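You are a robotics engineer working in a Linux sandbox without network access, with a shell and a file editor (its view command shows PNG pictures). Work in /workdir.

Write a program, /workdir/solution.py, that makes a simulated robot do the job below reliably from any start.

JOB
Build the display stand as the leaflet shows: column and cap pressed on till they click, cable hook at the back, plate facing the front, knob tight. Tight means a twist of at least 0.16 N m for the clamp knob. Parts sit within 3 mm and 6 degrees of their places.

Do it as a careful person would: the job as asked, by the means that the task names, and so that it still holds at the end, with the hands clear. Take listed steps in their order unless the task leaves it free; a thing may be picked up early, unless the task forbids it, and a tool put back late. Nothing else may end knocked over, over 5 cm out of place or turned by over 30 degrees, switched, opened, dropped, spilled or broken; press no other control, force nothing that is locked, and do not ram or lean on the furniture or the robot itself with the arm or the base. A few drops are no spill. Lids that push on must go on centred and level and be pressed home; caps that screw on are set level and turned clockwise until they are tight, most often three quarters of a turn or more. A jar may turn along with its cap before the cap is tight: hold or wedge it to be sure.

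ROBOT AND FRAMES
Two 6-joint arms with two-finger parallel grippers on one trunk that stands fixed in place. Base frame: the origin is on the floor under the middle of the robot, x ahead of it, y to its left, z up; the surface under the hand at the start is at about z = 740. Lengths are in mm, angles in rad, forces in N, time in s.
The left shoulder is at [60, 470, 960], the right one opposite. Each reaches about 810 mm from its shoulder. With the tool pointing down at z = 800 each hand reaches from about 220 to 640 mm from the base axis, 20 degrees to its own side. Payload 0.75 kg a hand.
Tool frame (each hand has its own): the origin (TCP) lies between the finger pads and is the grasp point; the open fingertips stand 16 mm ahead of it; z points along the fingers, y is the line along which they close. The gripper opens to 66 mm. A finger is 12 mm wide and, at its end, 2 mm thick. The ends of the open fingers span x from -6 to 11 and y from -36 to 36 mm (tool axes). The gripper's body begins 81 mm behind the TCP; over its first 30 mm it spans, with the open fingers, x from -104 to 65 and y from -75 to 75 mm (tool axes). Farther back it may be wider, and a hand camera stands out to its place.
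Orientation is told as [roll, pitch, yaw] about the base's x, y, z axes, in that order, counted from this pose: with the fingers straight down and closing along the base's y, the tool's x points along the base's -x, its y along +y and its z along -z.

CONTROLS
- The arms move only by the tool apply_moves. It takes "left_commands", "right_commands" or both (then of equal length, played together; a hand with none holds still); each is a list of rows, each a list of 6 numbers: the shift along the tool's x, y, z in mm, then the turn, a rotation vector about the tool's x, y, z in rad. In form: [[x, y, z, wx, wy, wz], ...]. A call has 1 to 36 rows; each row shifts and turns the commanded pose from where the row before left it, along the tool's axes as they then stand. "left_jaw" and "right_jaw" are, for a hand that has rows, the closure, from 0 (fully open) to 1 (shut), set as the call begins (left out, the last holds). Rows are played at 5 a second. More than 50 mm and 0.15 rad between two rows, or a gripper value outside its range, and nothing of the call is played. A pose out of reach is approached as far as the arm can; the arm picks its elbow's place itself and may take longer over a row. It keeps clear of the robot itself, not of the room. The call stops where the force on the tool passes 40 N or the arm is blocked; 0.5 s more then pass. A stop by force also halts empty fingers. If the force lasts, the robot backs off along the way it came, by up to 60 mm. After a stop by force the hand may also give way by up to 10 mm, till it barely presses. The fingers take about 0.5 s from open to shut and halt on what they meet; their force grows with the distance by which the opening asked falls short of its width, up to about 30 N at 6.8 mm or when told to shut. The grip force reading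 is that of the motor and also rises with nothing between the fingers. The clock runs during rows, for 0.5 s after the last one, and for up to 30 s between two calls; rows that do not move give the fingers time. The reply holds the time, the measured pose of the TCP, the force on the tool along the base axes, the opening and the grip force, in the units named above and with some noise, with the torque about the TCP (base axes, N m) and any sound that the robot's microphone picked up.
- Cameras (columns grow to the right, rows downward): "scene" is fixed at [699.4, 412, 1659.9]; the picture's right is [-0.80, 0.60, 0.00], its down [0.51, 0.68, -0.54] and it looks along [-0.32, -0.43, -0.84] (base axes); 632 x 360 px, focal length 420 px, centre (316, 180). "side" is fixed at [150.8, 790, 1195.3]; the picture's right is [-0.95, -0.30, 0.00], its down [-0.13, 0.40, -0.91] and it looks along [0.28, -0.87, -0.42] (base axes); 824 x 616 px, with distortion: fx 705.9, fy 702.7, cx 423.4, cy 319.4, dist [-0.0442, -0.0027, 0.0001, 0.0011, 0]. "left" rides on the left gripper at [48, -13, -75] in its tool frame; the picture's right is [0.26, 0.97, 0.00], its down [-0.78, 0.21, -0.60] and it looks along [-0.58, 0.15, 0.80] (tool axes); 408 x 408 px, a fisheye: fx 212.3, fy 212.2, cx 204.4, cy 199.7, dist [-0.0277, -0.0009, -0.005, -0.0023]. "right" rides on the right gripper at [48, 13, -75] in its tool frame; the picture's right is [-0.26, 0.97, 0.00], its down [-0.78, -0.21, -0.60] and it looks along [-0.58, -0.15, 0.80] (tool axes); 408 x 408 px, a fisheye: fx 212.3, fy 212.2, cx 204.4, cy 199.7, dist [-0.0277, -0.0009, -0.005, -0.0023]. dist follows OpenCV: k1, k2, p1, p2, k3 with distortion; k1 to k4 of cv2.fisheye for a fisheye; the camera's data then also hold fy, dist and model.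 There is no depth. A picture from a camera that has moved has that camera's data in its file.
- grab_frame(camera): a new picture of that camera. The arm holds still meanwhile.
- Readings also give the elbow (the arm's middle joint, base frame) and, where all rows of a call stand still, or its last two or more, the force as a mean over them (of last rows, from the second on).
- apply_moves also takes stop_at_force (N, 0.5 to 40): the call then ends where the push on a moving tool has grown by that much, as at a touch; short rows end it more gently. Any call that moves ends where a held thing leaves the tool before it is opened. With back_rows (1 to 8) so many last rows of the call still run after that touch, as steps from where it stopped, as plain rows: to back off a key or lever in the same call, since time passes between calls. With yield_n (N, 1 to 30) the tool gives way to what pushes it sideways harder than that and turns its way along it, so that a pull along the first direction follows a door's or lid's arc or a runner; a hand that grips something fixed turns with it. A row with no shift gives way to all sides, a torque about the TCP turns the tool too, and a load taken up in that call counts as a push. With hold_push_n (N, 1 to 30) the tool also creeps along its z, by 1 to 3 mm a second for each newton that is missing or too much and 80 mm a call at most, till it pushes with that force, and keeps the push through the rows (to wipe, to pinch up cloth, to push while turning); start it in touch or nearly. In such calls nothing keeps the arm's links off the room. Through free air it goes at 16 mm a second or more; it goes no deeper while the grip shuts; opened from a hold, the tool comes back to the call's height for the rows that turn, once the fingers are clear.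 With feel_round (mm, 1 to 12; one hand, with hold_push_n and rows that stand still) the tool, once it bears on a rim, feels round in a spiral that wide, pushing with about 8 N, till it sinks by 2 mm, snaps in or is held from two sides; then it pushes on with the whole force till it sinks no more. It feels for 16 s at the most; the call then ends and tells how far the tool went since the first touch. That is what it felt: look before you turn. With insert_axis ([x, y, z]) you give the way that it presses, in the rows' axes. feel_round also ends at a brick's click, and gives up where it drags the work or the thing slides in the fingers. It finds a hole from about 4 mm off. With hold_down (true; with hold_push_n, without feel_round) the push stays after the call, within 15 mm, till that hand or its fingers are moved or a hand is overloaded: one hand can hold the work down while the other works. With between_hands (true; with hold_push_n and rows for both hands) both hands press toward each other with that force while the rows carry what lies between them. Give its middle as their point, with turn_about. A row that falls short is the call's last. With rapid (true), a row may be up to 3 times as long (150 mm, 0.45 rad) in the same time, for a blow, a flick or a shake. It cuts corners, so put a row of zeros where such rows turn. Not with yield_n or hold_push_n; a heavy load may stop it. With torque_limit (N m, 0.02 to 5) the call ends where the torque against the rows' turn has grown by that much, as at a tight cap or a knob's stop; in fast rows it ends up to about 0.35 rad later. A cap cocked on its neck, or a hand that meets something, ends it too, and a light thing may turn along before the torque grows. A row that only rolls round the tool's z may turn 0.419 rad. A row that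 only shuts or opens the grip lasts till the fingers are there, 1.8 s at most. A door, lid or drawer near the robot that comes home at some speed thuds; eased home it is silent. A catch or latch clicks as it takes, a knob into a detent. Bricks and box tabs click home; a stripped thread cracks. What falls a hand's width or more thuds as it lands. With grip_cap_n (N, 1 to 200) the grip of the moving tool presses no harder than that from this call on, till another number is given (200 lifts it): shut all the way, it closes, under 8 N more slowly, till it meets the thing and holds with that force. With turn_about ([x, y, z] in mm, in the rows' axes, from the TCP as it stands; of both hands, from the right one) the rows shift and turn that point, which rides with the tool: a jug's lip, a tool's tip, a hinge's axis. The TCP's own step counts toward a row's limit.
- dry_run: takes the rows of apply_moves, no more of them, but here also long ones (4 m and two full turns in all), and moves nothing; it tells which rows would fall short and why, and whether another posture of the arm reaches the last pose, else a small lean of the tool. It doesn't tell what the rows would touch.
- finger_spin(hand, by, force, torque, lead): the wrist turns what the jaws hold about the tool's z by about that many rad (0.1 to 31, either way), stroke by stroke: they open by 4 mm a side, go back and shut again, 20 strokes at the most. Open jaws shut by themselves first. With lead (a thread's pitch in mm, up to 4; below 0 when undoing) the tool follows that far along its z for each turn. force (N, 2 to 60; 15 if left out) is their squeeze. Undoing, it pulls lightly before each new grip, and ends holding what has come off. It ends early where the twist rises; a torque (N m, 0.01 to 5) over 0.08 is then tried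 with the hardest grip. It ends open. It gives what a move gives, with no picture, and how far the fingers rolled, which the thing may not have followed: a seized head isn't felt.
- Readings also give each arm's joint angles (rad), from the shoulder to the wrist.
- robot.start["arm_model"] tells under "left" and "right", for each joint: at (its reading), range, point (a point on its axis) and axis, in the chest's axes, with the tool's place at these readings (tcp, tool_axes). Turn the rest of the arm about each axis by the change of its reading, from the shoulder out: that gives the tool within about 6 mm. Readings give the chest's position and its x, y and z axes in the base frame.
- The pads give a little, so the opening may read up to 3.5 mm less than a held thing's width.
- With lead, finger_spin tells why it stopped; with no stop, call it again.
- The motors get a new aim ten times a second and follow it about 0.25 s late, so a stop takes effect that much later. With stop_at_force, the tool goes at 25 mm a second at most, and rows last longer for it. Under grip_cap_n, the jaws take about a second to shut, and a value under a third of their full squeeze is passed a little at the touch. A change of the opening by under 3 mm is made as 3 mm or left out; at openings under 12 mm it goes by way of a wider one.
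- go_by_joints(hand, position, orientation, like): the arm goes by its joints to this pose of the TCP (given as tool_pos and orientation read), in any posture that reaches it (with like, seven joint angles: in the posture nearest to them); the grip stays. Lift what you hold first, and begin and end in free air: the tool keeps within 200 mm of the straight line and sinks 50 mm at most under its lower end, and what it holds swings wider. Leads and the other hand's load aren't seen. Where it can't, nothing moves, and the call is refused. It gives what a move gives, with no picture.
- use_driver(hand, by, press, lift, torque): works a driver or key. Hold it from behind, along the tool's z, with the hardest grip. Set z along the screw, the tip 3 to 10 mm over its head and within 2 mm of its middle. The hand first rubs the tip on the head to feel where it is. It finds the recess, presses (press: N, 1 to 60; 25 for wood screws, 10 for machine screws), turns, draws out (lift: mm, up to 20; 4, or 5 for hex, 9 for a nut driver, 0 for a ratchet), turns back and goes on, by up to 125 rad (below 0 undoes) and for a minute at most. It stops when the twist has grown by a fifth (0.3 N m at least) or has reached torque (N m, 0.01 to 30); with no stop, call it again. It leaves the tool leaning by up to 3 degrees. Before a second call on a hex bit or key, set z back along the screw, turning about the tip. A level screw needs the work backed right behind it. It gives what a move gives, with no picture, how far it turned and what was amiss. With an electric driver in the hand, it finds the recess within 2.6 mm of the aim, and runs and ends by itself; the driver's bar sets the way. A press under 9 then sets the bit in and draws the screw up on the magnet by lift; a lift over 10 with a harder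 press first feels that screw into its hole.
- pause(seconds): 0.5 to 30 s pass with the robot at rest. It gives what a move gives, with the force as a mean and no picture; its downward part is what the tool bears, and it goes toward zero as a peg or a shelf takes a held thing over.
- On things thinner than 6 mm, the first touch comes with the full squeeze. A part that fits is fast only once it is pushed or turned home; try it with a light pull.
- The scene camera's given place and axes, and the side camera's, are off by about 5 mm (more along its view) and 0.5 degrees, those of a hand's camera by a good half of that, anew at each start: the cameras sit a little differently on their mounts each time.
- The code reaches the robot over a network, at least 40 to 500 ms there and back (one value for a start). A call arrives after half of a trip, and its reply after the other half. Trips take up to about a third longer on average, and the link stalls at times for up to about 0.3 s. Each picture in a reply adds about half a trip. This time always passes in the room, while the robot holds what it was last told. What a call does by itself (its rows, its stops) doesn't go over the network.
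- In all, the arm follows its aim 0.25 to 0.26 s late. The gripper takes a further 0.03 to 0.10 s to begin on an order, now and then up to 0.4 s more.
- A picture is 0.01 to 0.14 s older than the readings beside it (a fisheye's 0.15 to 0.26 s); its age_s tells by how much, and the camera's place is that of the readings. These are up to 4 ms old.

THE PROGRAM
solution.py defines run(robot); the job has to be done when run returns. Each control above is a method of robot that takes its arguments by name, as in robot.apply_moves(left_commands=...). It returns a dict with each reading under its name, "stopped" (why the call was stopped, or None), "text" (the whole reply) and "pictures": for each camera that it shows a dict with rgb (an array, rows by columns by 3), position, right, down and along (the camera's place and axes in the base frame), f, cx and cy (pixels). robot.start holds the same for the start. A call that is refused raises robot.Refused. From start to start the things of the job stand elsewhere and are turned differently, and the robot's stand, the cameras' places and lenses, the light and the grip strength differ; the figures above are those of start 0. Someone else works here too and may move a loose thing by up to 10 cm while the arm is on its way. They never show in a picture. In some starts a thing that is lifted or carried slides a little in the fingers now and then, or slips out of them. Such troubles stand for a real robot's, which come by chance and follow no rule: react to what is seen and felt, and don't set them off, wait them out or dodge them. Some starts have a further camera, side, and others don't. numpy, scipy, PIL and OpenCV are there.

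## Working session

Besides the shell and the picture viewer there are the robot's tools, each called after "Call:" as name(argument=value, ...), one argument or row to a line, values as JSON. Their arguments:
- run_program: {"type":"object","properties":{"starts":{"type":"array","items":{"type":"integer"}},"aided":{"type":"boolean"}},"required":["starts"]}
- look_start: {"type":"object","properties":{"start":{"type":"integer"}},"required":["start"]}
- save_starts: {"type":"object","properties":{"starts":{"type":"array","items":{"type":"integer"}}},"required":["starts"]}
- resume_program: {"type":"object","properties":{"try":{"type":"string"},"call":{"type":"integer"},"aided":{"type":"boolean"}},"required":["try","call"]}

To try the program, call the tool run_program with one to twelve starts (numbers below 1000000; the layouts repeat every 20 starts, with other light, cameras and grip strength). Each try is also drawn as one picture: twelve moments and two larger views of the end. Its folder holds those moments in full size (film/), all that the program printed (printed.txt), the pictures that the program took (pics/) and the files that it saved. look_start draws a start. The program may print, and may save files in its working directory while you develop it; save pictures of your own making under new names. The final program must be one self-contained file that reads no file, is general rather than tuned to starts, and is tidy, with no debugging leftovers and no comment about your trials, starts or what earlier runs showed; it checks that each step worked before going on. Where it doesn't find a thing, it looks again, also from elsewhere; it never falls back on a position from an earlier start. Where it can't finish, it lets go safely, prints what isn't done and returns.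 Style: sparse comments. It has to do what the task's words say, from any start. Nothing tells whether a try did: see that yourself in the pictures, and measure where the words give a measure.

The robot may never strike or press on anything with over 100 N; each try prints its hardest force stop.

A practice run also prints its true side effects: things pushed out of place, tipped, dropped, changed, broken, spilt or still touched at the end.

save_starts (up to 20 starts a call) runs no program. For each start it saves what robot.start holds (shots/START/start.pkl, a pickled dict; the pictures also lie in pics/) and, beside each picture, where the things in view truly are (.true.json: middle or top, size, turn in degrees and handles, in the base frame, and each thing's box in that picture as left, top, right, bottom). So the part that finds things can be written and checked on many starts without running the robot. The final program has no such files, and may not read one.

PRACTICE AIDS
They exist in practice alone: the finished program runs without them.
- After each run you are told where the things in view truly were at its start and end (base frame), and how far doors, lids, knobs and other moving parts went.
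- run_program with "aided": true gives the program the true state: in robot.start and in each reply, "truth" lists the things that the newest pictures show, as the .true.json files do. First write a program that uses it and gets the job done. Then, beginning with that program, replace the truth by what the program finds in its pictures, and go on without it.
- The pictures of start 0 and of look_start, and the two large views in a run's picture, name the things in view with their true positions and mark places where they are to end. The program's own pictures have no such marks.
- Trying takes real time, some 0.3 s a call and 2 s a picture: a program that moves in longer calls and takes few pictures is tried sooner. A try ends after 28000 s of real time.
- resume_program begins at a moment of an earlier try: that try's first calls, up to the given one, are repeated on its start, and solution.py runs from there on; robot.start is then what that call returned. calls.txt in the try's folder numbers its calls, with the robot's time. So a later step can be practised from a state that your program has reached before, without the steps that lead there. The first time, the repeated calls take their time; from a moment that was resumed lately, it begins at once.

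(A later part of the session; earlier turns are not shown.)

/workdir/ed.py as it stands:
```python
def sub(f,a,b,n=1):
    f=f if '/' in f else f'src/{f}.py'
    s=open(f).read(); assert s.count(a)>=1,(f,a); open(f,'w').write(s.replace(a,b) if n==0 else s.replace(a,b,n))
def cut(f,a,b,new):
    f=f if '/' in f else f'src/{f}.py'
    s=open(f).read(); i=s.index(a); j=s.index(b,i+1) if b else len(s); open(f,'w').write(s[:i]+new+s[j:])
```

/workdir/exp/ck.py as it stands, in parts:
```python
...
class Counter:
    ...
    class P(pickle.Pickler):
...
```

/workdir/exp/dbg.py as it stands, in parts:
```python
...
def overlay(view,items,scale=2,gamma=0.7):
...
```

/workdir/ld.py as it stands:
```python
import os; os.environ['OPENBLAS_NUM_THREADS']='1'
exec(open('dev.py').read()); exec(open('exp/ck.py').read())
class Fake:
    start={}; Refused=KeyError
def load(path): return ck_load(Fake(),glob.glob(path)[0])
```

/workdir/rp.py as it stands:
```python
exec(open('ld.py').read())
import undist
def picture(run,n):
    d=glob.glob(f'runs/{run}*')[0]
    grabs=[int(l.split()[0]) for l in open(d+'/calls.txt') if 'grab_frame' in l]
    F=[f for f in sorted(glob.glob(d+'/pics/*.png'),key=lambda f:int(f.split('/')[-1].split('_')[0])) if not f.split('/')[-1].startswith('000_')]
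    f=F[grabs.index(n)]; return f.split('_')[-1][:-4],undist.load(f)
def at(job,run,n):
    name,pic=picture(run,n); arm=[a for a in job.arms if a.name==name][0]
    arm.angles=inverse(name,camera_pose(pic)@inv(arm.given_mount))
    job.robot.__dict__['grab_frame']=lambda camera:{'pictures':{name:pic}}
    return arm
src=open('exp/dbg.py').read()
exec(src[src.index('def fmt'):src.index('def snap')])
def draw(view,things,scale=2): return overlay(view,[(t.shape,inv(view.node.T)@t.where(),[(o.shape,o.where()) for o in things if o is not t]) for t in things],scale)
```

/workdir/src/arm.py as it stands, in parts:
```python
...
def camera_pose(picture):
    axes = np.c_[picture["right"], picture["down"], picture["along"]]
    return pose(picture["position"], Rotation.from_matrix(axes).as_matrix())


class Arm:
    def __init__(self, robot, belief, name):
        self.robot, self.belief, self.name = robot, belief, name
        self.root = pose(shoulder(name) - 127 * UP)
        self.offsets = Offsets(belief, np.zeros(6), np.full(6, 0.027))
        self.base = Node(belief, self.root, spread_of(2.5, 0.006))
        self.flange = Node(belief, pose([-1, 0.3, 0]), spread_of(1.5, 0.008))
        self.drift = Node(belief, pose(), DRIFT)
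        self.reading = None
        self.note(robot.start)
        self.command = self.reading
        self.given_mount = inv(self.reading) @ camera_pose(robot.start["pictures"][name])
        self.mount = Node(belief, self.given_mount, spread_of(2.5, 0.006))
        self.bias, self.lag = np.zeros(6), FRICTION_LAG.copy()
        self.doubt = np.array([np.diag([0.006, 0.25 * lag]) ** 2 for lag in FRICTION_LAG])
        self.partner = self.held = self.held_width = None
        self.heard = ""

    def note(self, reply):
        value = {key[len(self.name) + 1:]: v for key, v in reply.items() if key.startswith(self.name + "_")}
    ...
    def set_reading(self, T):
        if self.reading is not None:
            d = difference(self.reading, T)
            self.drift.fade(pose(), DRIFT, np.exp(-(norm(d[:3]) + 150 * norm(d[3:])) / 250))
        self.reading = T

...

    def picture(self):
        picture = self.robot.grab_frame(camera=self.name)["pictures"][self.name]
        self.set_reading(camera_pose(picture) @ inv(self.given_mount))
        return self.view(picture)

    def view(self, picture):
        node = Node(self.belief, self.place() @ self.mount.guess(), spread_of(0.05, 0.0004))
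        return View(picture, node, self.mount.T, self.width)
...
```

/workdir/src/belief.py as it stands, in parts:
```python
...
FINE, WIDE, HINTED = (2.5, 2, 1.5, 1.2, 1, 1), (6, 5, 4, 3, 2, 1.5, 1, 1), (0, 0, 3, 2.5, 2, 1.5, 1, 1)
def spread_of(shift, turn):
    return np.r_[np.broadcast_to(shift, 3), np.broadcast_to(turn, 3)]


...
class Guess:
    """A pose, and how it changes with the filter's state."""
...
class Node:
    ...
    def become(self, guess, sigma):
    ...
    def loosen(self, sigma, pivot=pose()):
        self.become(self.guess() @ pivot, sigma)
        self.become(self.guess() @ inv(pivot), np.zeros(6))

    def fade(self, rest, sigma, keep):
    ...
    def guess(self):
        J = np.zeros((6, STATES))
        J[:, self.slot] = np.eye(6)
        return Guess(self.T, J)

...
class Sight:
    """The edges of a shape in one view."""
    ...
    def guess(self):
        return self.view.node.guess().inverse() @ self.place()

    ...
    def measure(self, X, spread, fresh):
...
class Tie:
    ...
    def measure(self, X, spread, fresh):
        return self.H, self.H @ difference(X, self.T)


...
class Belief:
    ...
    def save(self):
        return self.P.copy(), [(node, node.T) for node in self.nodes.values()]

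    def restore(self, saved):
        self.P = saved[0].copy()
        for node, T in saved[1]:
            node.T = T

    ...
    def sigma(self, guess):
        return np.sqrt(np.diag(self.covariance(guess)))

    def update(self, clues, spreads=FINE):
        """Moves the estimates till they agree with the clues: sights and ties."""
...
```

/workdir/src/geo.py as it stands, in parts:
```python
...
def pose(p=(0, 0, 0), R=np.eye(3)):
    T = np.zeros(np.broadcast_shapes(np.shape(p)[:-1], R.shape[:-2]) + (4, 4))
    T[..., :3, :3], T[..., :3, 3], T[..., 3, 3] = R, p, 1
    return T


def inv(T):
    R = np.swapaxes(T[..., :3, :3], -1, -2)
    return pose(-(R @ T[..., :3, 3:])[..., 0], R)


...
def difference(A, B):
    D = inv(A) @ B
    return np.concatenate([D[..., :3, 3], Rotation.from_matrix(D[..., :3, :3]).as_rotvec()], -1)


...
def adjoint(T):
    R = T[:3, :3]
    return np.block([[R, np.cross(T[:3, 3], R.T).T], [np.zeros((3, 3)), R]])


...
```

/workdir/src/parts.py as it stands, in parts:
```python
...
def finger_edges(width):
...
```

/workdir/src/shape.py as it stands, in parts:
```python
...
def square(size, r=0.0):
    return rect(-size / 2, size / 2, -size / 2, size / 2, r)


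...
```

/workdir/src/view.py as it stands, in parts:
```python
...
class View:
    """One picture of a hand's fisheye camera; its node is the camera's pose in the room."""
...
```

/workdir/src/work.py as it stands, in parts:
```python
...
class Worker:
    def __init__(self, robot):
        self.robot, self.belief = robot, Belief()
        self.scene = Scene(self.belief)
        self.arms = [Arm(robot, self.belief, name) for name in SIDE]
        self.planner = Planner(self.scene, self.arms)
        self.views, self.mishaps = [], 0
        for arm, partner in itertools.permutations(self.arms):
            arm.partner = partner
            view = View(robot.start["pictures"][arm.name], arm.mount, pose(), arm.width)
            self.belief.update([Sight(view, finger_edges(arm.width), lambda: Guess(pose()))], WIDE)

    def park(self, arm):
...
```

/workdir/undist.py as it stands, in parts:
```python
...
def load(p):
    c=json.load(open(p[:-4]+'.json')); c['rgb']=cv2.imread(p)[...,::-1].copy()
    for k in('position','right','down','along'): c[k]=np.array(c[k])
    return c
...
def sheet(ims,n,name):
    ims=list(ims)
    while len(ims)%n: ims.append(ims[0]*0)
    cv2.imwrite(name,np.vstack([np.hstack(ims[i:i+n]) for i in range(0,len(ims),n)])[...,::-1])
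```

View /workdir/pics/b.png

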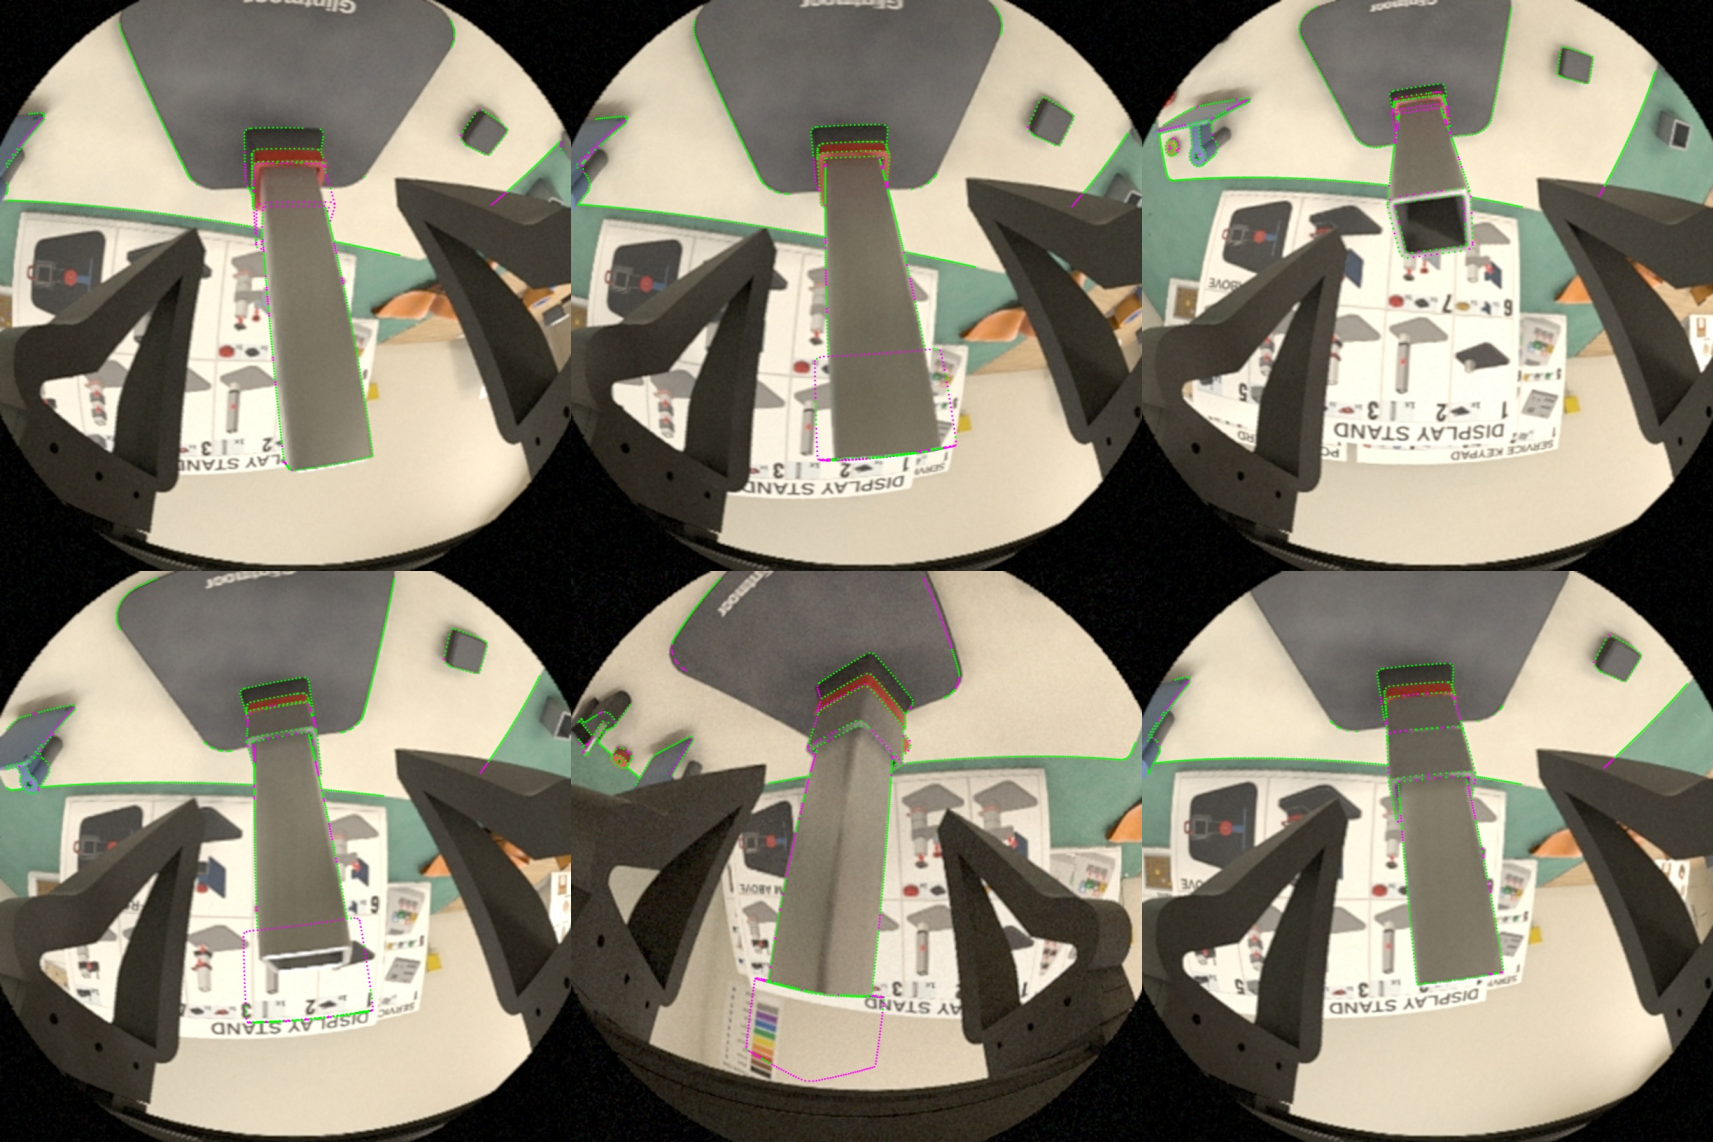

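View /workdir/pics/a.png

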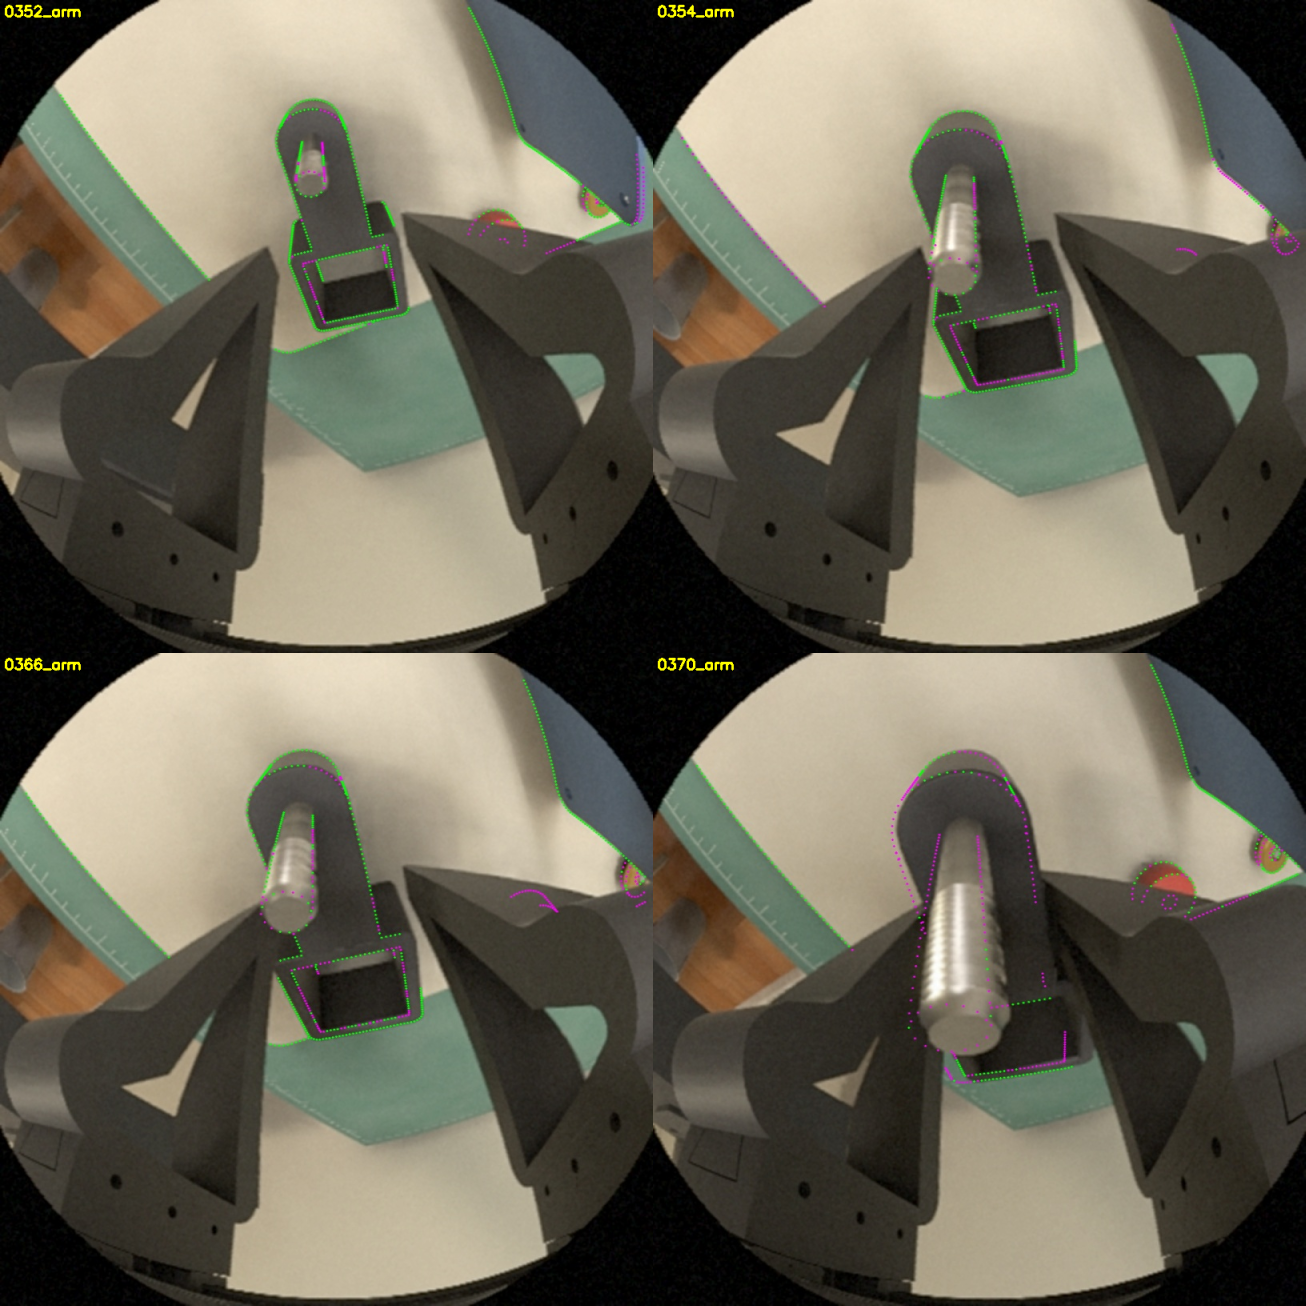

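```bash
cd /workdir && cat > t17.py <<'E'
exec(open('rp.py').read())
from undist import sheet
np.set_printoptions(suppress=True,precision=2,linewidth=160)
job=load('runs/025_start2/ck_0350_arm.pkl')
ims=[]
for n,w in ((354,38),(366,38),(370,25.4),(189,66)):
    arm=at(job,'025_start2',n); arm.width=w
    v=arm.picture(); print(n,arm.name,difference(arm.given_mount,arm.mount.T)*spread_of(1,57.3), job.belief.sigma(arm.mount.guess())*spread_of(1,57.3))
    im=overlay(v,[(finger_edges(w),inv(arm.mount.T),None)],3)
    ims.append(im[300:900,200:1100])
sheet(ims,2,'pics/a.png')
E
python3 t17.py
```

```text
354 right [-1.65  1.43  1.59 -0.32  0.02 -0.14] [0.51 0.55 0.7  0.25 0.26 0.22]
366 right [-1.65  1.43  1.59 -0.32  0.02 -0.14] [0.51 0.55 0.7  0.25 0.26 0.22]
370 right [-1.65  1.43  1.59 -0.32  0.02 -0.14] [0.51 0.55 0.7  0.25 0.26 0.22]
189 right [-1.65  1.43  1.59 -0.32  0.02 -0.14] [0.51 0.55 0.7  0.25 0.26 0.22]
```

View /workdir/pics/a.png

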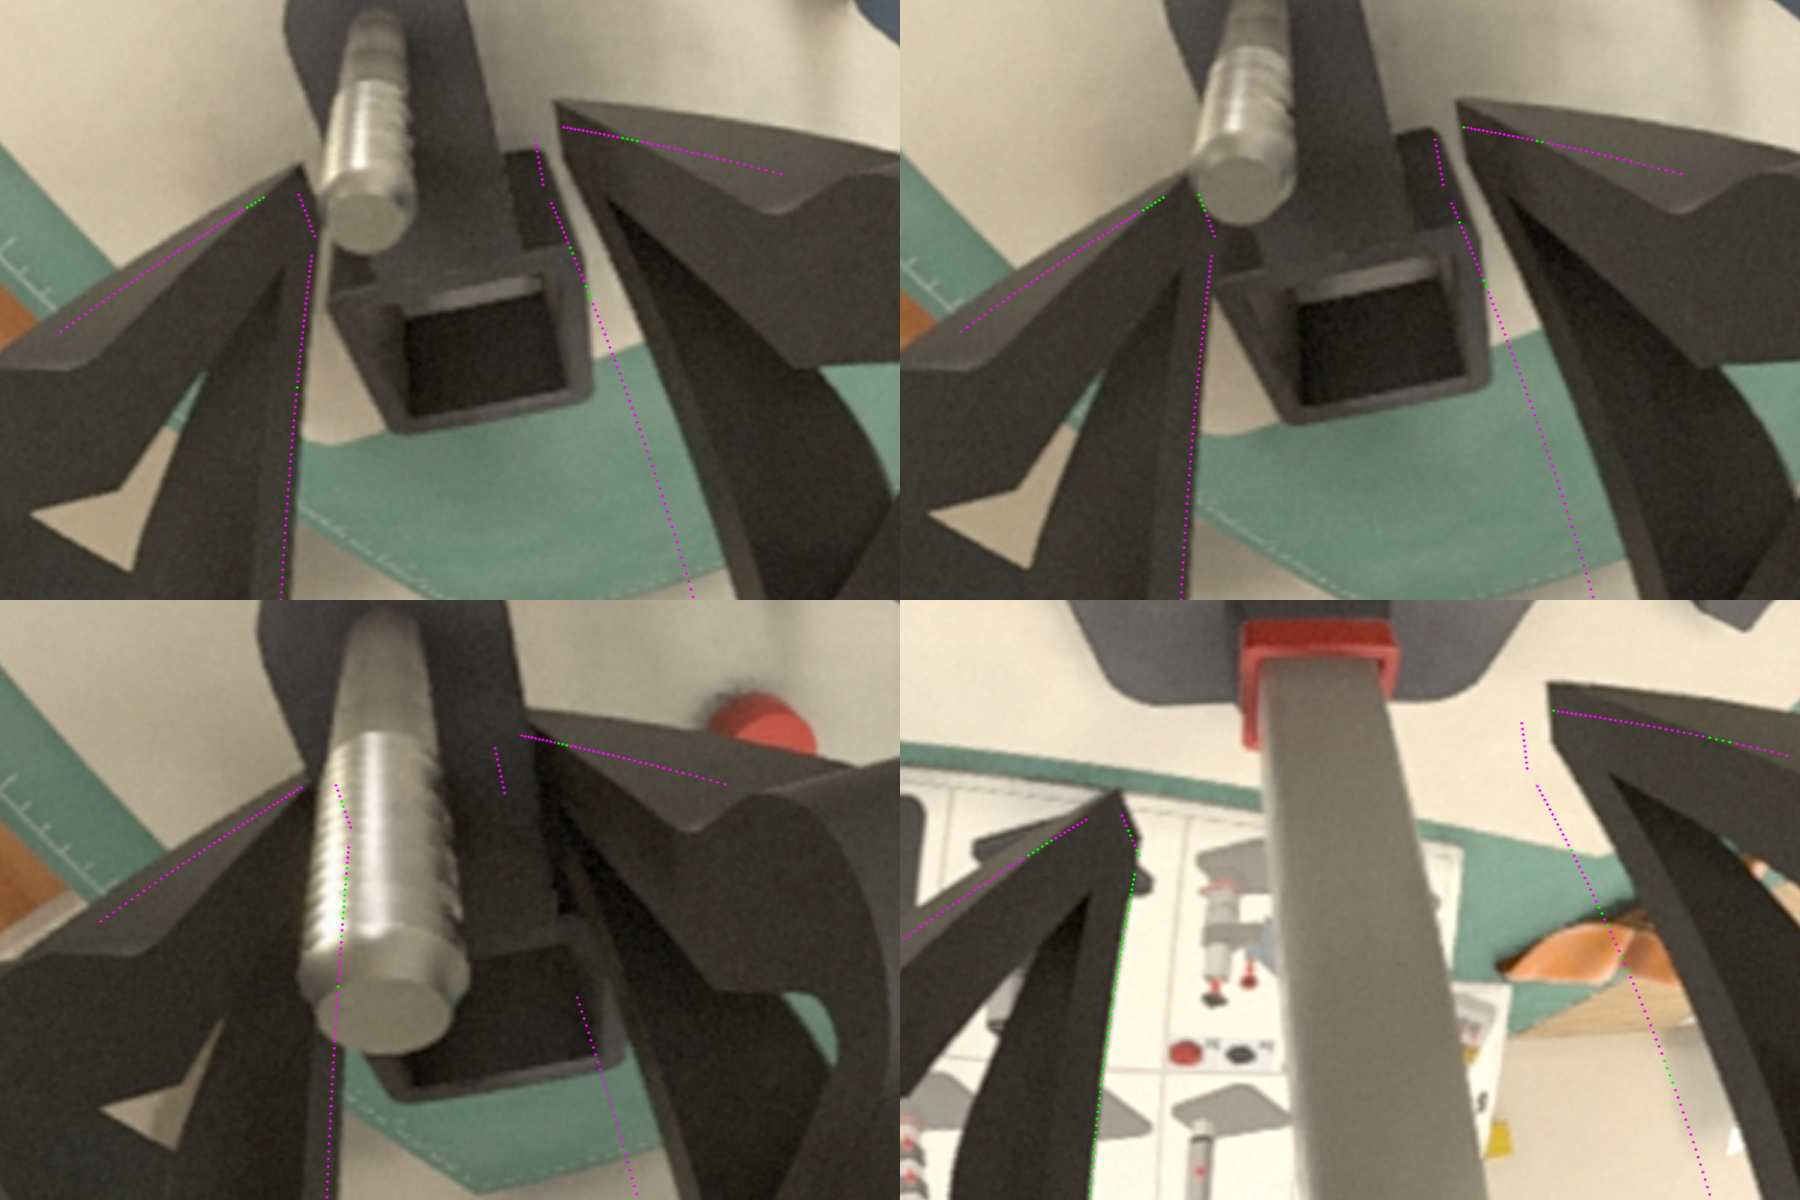

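```bash
cd /workdir && ls shots | sort -n | tr '\n' ' '; cat > t18.py <<'E'
exec(open('rp.py').read())
from undist import sheet
np.set_printoptions(suppress=True,precision=1,linewidth=160)
for n in sorted(map(int,os.listdir('shots'))):
    st=pickle.load(open(f'shots/{n}/start.pkl','rb'))
    class Rb: start=st
    w=Worker(Rb); out=''
    for arm in w.arms:
        view=View(st['pictures'][arm.name],arm.mount,pose(),arm.width); s=Sight(view,finger_edges(arm.width),lambda:Guess(pose())); s.measure(s.guess().T,1,True)
        out+=f'{s.score:.2f} {difference(arm.given_mount,arm.mount.T)*spread_of(1,57.3)}'.ljust(50)
    print(n,out)
E
python3 t18.py
```

```text
0 1 2 3 4 5 6 7 8 9 10 11 12 13 14 15 16 17 18 19 0 0.93 [-1.3 -2.3  1.3 -0.   0.3 -0.1]              0.93 [ 0.9  0.2  0.1 -0.2  0.1  0.1]              
1 0.88 [ 1.5  0.9 -6.6 -0.1  0.2  0.1]              0.93 [ 0.2 -0.6 -3.   0.1 -0.1  0. ]              
2 0.93 [ 1.1  1.1 -3.6 -0.1  0.2  0. ]              0.34 [-1.2  2.1 -0.1 -0.1 -0.   0. ]              
3 0.92 [ 0.4 -1.7 -3.8 -0.1  0.3  0.1]              0.52 [-0.  -2.   1.2  0.   0.  -0.1]              
4 0.94 [ 0.1  0.7 -1.1  0.   0.3 -0.1]              0.93 [ 0.  -0.2  2.2  0.   0.   0. ]              
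5 0.93 [-2.2 -0.4  0.6 -0.1  0.2 -0.1]              0.89 [-1.  -0.6 -4.1  0.1 -0.1 -0.1]              
6 0.94 [ 1.   0.6 -2.8  0.1 -0.1  0.1]              0.64 [ 2.2 -1.6  2.3  0.1  0.2 -0.1]              
7 0.94 [ 0.5  2.3 -3.1 -0.1 -0.1 -0.1]              0.87 [ 0.8 -2.2  5.9  0.1 -0.   0.1]              
8 0.87 [-1.2 -0.7  6.6 -0.   0.3  0.3]              0.92 [-2.3 -2.3 -0.8 -0.1 -0.   0. ]              
9 0.96 [ 0.1 -0.1  1.7 -0.   0.2  0.1]              0.66 [-1.5 -1.7  1.1 -0.1  0.5 -0.5]              
10 0.92 [ 1.2  0.7 -4.1 -0.   0.3  0.1]              0.91 [1.4 0.5 0.2 0.2 0.  0. ]                    
11 0.90 [-3.1  0.6  1.5 -0.2  0.1  0. ]              0.86 [-0.6 -2.1  0.7 -0.1 -0.1 -0. ]              
12 0.88 [-1.  -1.9 -2.4 -0.2  0.   0.3]              0.56 [-0.4  2.3  1.8 -0.  -0.1  0.4]              
13 0.95 [-0.4 -1.  -0.   0.1 -0.   0. ]              0.61 [ 0.6 -0.7  5.6  0.1  0.3 -0.5]              
14 0.95 [ 1.7 -2.6 -0.3 -0.   0.3  0. ]              0.91 [-3.3 -0.5 -1.5  0.  -0.1 -0.1]              
15 0.86 [ 1.  -3.6  1.8  0.1  0.2  0.1]              0.88 [ 0.3  0.5 -4.4 -0.   0.1  0. ]              
16 0.93 [ 1.3  0.8 -3.9 -0.1  0.3  0.1]              0.91 [ 2.9  1.4  0.6 -0.   0.2  0.1]              
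17 0.90 [ 0.4  1.9  1.7 -0.2  0.2  0.1]              0.93 [-0.2 -0.8  2.4 -0.1  0.  -0.1]              
18 0.91 [ 0.   0.  -5.9 -0.   0.2 -0.1]              0.91 [ 1.8 -0.5  3.5 -0.  -0.  -0. ]              
19 0.92 [-1.1  1.6  1.3 -0.   0.1  0.1]              0.91 [-1.8  0.4 -3.1  0.  -0.1 -0.2]              
```

Call:
save_starts(
  starts=[20,21,22,23,24,25,26,27,28,29,30,31,32,33,34,35,36,37,38,39],
)

```text
shots/20: start.pkl, pics/000_scene.true.json, pics/000_right.true.json, pics/000_left.true.json, pics/000_side.true.json
shots/21: start.pkl, pics/000_scene.true.json, pics/000_right.true.json, pics/000_left.true.json, pics/000_side.true.json
shots/22: start.pkl, pics/000_scene.true.json, pics/000_right.true.json, pics/000_left.true.json, pics/000_side.true.json
shots/23: start.pkl, pics/000_scene.true.json, pics/000_right.true.json, pics/000_left.true.json, pics/000_side.true.json
shots/24: start.pkl, pics/000_scene.true.json, pics/000_right.true.json, pics/000_left.true.json, pics/000_side.true.json
shots/25: start.pkl, pics/000_scene.true.json, pics/000_right.true.json, pics/000_left.true.json, pics/000_side.true.json
shots/26: start.pkl, pics/000_scene.true.json, pics/000_right.true.json, pics/000_left.true.json, pics/000_side.true.json
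shots/27: start.pkl, pics/000_scene.true.json, pics/000_right.true.json, pics/000_left.true.json, pics/000_side.true.json
shots/28: start.pkl, pics/000_scene.true.json, pics/000_right.true.json, pics/000_left.true.json, pics/000_side.true.json
shots/29: start.pkl, pics/000_scene.true.json, pics/000_right.true.json, pics/000_left.true.json, pics/000_side.true.json
shots/30: start.pkl, pics/000_scene.true.json, pics/000_right.true.json, pics/000_left.true.json, pics/000_side.true.json
shots/31: start.pkl, pics/000_scene.true.json, pics/000_right.true.json, pics/000_left.true.json, pics/000_side.true.json
shots/32: start.pkl, pics/000_scene.true.json, pics/000_right.true.json, pics/000_left.true.json, pics/000_side.true.json
shots/33: start.pkl, pics/000_scene.true.json, pics/000_right.true.json, pics/000_left.true.json, pics/000_side.true.json
shots/34: start.pkl, pics/000_scene.true.json, pics/000_right.true.json, pics/000_left.true.json, pics/000_side.true.json
shots/35: start.pkl, pics/000_scene.true.json, pics/000_right.true.json, pics/000_left.true.json, pics/000_side.true.json
shots/36: start.pkl, pics/000_scene.true.json, pics/000_right.true.json, pics/000_left.true.json, pics/000_side.true.json
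shots/37: start.pkl, pics/000_scene.true.json, pics/000_right.true.json, pics/000_left.true.json, pics/000_side.true.json
shots/38: start.pkl, pics/000_scene.true.json, pics/000_right.true.json, pics/000_left.true.json, pics/000_side.true.json
shots/39: start.pkl, pics/000_scene.true.json, pics/000_right.true.json, pics/000_left.true.json, pics/000_side.true.json
```

```bash
cd /workdir && python3 - <<'E'
from ed import *
sub('belief','''        self.become(self.guess() @ pivot, sigma)
        self.become(self.guess() @ inv(pivot), np.zeros(6))
''','''        A = adjoint(pivot)
        self.belief.P[self.slot, self.slot] += A @ np.diag(np.square(sigma)) @ A.T
''')
sub('arm','''        self.partner = self.held = self.held_width = None
        self.heard = ""
''','''        self.partner = self.held = self.held_width = None
        self.heard, self.calibrated = "", False
        self.calibrate(robot.start["pictures"][name])
''')
sub('arm','''    def picture(self):
        picture = self.robot.grab_frame(camera=self.name)["pictures"][self.name]
        self.set_reading(camera_pose(picture) @ inv(self.given_mount))
        return self.view(picture)

    def view(self, picture):
        node =''','''    def calibrate(self, picture):
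        """Finds where the camera sits on the hand, if a picture shows the fingers well enough."""
        sight = Sight(View(picture, self.mount, pose(), self.width), finger_edges(self.width), lambda: Guess(pose()))
        before = self.belief.save()
        best = 0.8, before
        for shift in itertools.product(range(-6, 7, 3), range(-6, 7, 3), (-5, 0, 5)):
            sight.hint = inv(self.mount.T @ pose(shift))
            self.belief.update([sight], HINTED)
            best = max(best, (sight.score, self.belief.save()), key=lambda b: b[0])
            self.belief.restore(before)
        self.belief.restore(best[1])
        self.calibrated = best[1] is not before

    def picture(self):
        picture = self.robot.grab_frame(camera=self.name)["pictures"][self.name]
        self.set_reading(camera_pose(picture) @ inv(self.given_mount))
        if not self.calibrated and not self.held:
            self.calibrate(picture)
        node =''')
sub('work','''            arm.partner = partner
            view = View(robot.start["pictures"][arm.name], arm.mount, pose(), arm.width)
            self.belief.update([Sight(view, finger_edges(arm.width), lambda: Guess(pose()))], WIDE)
''','''            arm.partner = partner
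''')
E
grep -n "WIDE\|\.view(" src/*.py t*.py | head; time python3 t18.py
```

```text
src/belief.py:5:FINE, WIDE, HINTED = (2.5, 2, 1.5, 1.2, 1, 1), (6, 5, 4, 3, 2, 1.5, 1, 1), (0, 0, 3, 2.5, 2, 1.5, 1, 1)
t4.py:10:        v=View(st['pictures'][h],a.mount,pose(),a.width); b.update([Sight(v,finger_edges(a.width),lambda:Guess(pose()))],WIDE)
t4.py:15:        a=A[h]; v=a.view(g['pictures'][h])
t4.py:17:        S=[Sight(v,t.shape,t.place,[o for o in T if o is not t]) for t in T]; good=b.absorb(S,WIDE)
t6.py:8:        v=View(st['pictures'][h],a.mount,pose(),a.width); b.update([Sight(v,finger_edges(a.width),lambda:Guess(pose()))],WIDE)
t6.py:13:        v=A[h].view(g['pictures'][h]); v.screens=bodies(A['left' if h=='right' else 'right']); ok.append(sc.anchor(v)); V.append(v)
0 0.93 [-1.2 -2.3  1.3 -0.   0.3 -0.1]              0.93 [ 0.9  0.2  0.1 -0.2  0.1  0.1]              
1 0.88 [ 1.5  0.9 -6.6 -0.1  0.2  0.1]              0.93 [ 0.2 -0.6 -3.   0.1 -0.1  0. ]              
2 0.93 [ 1.1  1.1 -3.6 -0.1  0.2  0. ]              0.88 [-3.4  3.9  7.7 -0.2 -0.3  0.2]              
3 0.91 [ 0.4 -1.7 -3.7 -0.1  0.3  0.1]              0.88 [-3.  -1.2 -7.4 -0.1 -0.1  0. ]              
4 0.94 [ 0.1  0.7 -1.1  0.   0.3 -0.1]              0.93 [ 0.  -0.2  2.2  0.   0.   0. ]              
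5 0.93 [-2.2 -0.4  0.6 -0.1  0.2 -0.1]              0.89 [-1.  -0.7 -4.1  0.1 -0.1 -0.1]              
6 0.94 [ 1.   0.6 -2.8  0.1 -0.1  0.1]              0.92 [ 4.2 -0.8 -3.2  0.1  0.2  0. ]              
7 0.94 [ 0.5  2.3 -3.1 -0.1 -0.1 -0.1]              0.87 [ 0.8 -2.2  5.9  0.1 -0.   0.1]              
8 0.87 [-1.2 -0.7  6.6 -0.   0.3  0.3]              0.92 [-2.3 -2.3 -0.8 -0.1 -0.   0. ]              
9 0.96 [ 0.1 -0.1  1.7 -0.   0.2  0.1]              0.93 [ 1.6 -0.3 -5.4 -0.1  0.   0. ]              
10 0.92 [ 1.2  0.7 -4.1 -0.   0.3  0.1]              0.91 [1.4 0.5 0.2 0.2 0.  0. ]                    
11 0.90 [-3.1  0.7  1.5 -0.2  0.1  0. ]              0.86 [-0.6 -2.1  0.7 -0.1 -0.1 -0. ]              
12 0.88 [-1.  -1.9 -2.4 -0.2  0.   0.3]              0.91 [-1.6  1.6  4.7 -0.2 -0.   0.2]              
13 0.95 [-0.4 -1.  -0.   0.1 -0.   0. ]              0.88 [ 3.5  0.7 -0.7  0.1  0.   0. ]              
14 0.95 [ 1.7 -2.6 -0.3 -0.   0.3  0. ]              0.91 [-3.3 -0.5 -1.5  0.  -0.1 -0.1]              
15 0.86 [ 1.  -3.6  1.8  0.1  0.2  0.1]              0.88 [ 0.3  0.5 -4.4  0.   0.1  0. ]              
16 0.93 [ 1.3  0.8 -3.8 -0.1  0.3  0.1]              0.91 [ 2.9  1.4  0.6 -0.   0.2  0.1]              
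17 0.90 [ 0.4  1.9  1.7 -0.2  0.2  0.1]              0.93 [-0.2 -0.8  2.4 -0.1  0.  -0.1]              
18 0.91 [ 0.   0.  -6.  -0.   0.2 -0.1]              0.91 [ 1.8 -0.5  3.5 -0.  -0.  -0. ]              
19 0.92 [-1.1  1.6  1.3 -0.   0.1  0.1]              0.91 [-1.8  0.4 -3.1  0.  -0.1 -0.2]              
20 0.94 [-1.  -2.9  4.5 -0.   0.   0. ]              0.92 [ 0.6  1.   2.3  0.  -0.1  0.1]              
21 0.93 [ 1.4 -2.2 -4.6 -0.   0.3  0. ]              0.92 [-0.   0.9 -2.8  0.1  0.  -0. ]              
22 0.94 [-0.   0.4 -3.4 -0.1  0.1  0. ]              0.07 [0. 0. 0. 0. 0. 0.]                          
23 0.91 [-1.4  3.4 -0.5 -0.   0.1 -0.1]              0.93 [-1.  -1.6 -1.1  0.   0.1  0.1]              
24 0.95 [ 2.   0.4 -2.1 -0.   0.3 -0. ]              0.93 [ 0.7  0.3 -3.5 -0.1  0.  -0.1]              
25 0.94 [-1.3  0.6 -5.7  0.   0.1 -0. ]              0.93 [ 0.3 -3.5 -5.  -0.   0.1 -0.1]              
26 0.91 [ 0.2  1.  -0.7 -0.2  0.2 -0.1]              0.86 [-3.6  2.4 -4.1 -0.4 -0.1 -0.1]              
27 0.91 [ 1.  -2.8 -0.6  0.   0.1 -0.1]              0.15 [0. 0. 0. 0. 0. 0.]                          
28 0.95 [ 1.4  1.8 -0.3 -0.   0.1 -0.1]              0.93 [-1.  -0.9  0.6 -0.1  0.2  0.1]              
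29 0.94 [-3.6  0.5 -4.4  0.1  0.1  0.2]              0.94 [ 0.4 -2.4 -5.9 -0.   0.   0. ]              
30 0.90 [1.5 0.  2.6 0.  0.2 0.3]                    0.91 [-2.3 -4.4 -3.6 -0.1  0.1  0.1]              
31 0.92 [ 3.3  0.6  3.4 -0.   0.3 -0. ]              0.93 [ 1.2 -2.2  0.4 -0.  -0.1 -0. ]              
32 0.89 [-0.9 -1.  -4.8  0.1  0.1 -0.1]              0.90 [-0.8 -1.6 -4.  -0.2  0.  -0.1]              
33 0.93 [ 3.1 -3.4 -4.1 -0.   0.4  0.1]              0.91 [ 0.9  2.8 -1.6 -0.2  0.3 -0.1]              
34 0.86 [-0.5 -0.3 -5.3  0.1  0.2  0.2]              0.84 [ 0.3  0.2  1.1 -0.2 -0.  -0.4]              
35 0.89 [ 2.2  0.9 -0.5  0.1  0.1  0.1]              0.91 [ 3.4 -0.1 -0.2  0.   0.  -0.2]              
36 0.14 [0. 0. 0. 0. 0. 0.]                          0.93 [ 1.  -2.6 -1.7 -0.1  0.1  0.2]              
37 0.93 [ 1.5 -3.5 -5.8  0.   0.2  0.1]              0.89 [ 2.4  0.2 -5.9 -0.1  0.2  0.2]              
38 0.90 [ 4.5  0.8  0.2  0.   0.2 -0.1]              0.91 [ 2.9 -1.3 -5.4  0.   0.1 -0.2]              
39 0.88 [-0.1  0.7 -0.7 -0.1  0.1  0.2]              0.89 [-0.4 -0.2  5.   0.1  0.1 -0. ]              
real	5m0.725s
user	4m48.197s
sys	0m0.446s
```

```bash
cd /workdir && cat > t19.py <<'E'
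exec(open('rp.py').read())
from undist import sheet
np.set_printoptions(suppress=True,precision=1,linewidth=160)
ims=[]
for n,h in ((22,'right'),(27,'right'),(36,'left'),(34,'right')):
    st=pickle.load(open(f'shots/{n}/start.pkl','rb'))
    class Rb: start=st
    cal=Arm.calibrate; Arm.calibrate=lambda s,p:None
    b=Belief(); arm=Arm(Rb,b,h); Arm.calibrate=cal
    sight=Sight(View(st['pictures'][h],arm.mount,pose(),arm.width),finger_edges(arm.width),lambda:Guess(pose()))
    before=b.save(); R=[]
    for shift in itertools.product(range(-9,10,3),range(-9,10,3),(-12,-6,0,6,12)):
        sight.hint=inv(arm.mount.T@pose(shift)); b.update([sight],HINTED); R.append((sight.score,shift,b.save())); b.restore(before)
    R.sort(key=lambda r:-r[0]); b.restore(R[0][2]); print(n,[(round(r[0],2),r[1]) for r in R[:8]],difference(arm.given_mount,arm.mount.T)*spread_of(1,57.3))
    ims.append(overlay(sight.view,[(finger_edges(arm.width),inv(arm.mount.T),None)],2))
sheet(ims,2,'pics/a.png')
E
python3 t19.py
```

```text
22 [(np.float64(0.9), (0, -3, 12)), (np.float64(0.9), (3, 6, 12)), (np.float64(0.9), (0, 0, 12)), (np.float64(0.9), (3, 0, 12)), (np.float64(0.86), (3, 3, 12)), (np.float64(0.66), (0, 3, 6)), (np.float64(0.66), (0, 0, 6)), (np.float64(0.64), (3, 3, 6))] [ 1.3  0.5  9.  -0.   0.   0. ]
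27 [(np.float64(0.86), (0, 3, -12)), (np.float64(0.85), (0, 0, -12)), (np.float64(0.78), (-3, -3, 0)), (np.float64(0.74), (-3, 0, -12)), (np.float64(0.69), (-3, -6, 0)), (np.float64(0.69), (-3, -3, -6)), (np.float64(0.68), (0, -3, -12)), (np.float64(0.68), (0, -9, 12))] [ -0.4   0.6 -12.    0.1  -0.    0. ]
36 [(np.float64(0.92), (0, 3, 12)), (np.float64(0.92), (3, 3, 12)), (np.float64(0.66), (0, 6, 6)), (np.float64(0.65), (0, 9, 0)), (np.float64(0.64), (3, 6, 6)), (np.float64(0.63), (-3, 6, 6)), (np.float64(0.63), (-3, 3, 12)), (np.float64(0.61), (3, 9, 0))] [ 0.9  3.5  9.  -0.1  0.3 -0.2]
34 [(np.float64(0.9), (-3, -9, 12)), (np.float64(0.9), (3, -3, 12)), (np.float64(0.9), (0, -3, 6)), (np.float64(0.9), (0, -3, 0)), (np.float64(0.9), (0, -6, 12)), (np.float64(0.9), (3, 0, 6)), (np.float64(0.9), (3, -6, 12)), (np.float64(0.9), (0, 0, 0))] [ 0.3  0.2  1.1 -0.2 -0.  -0.4]
```

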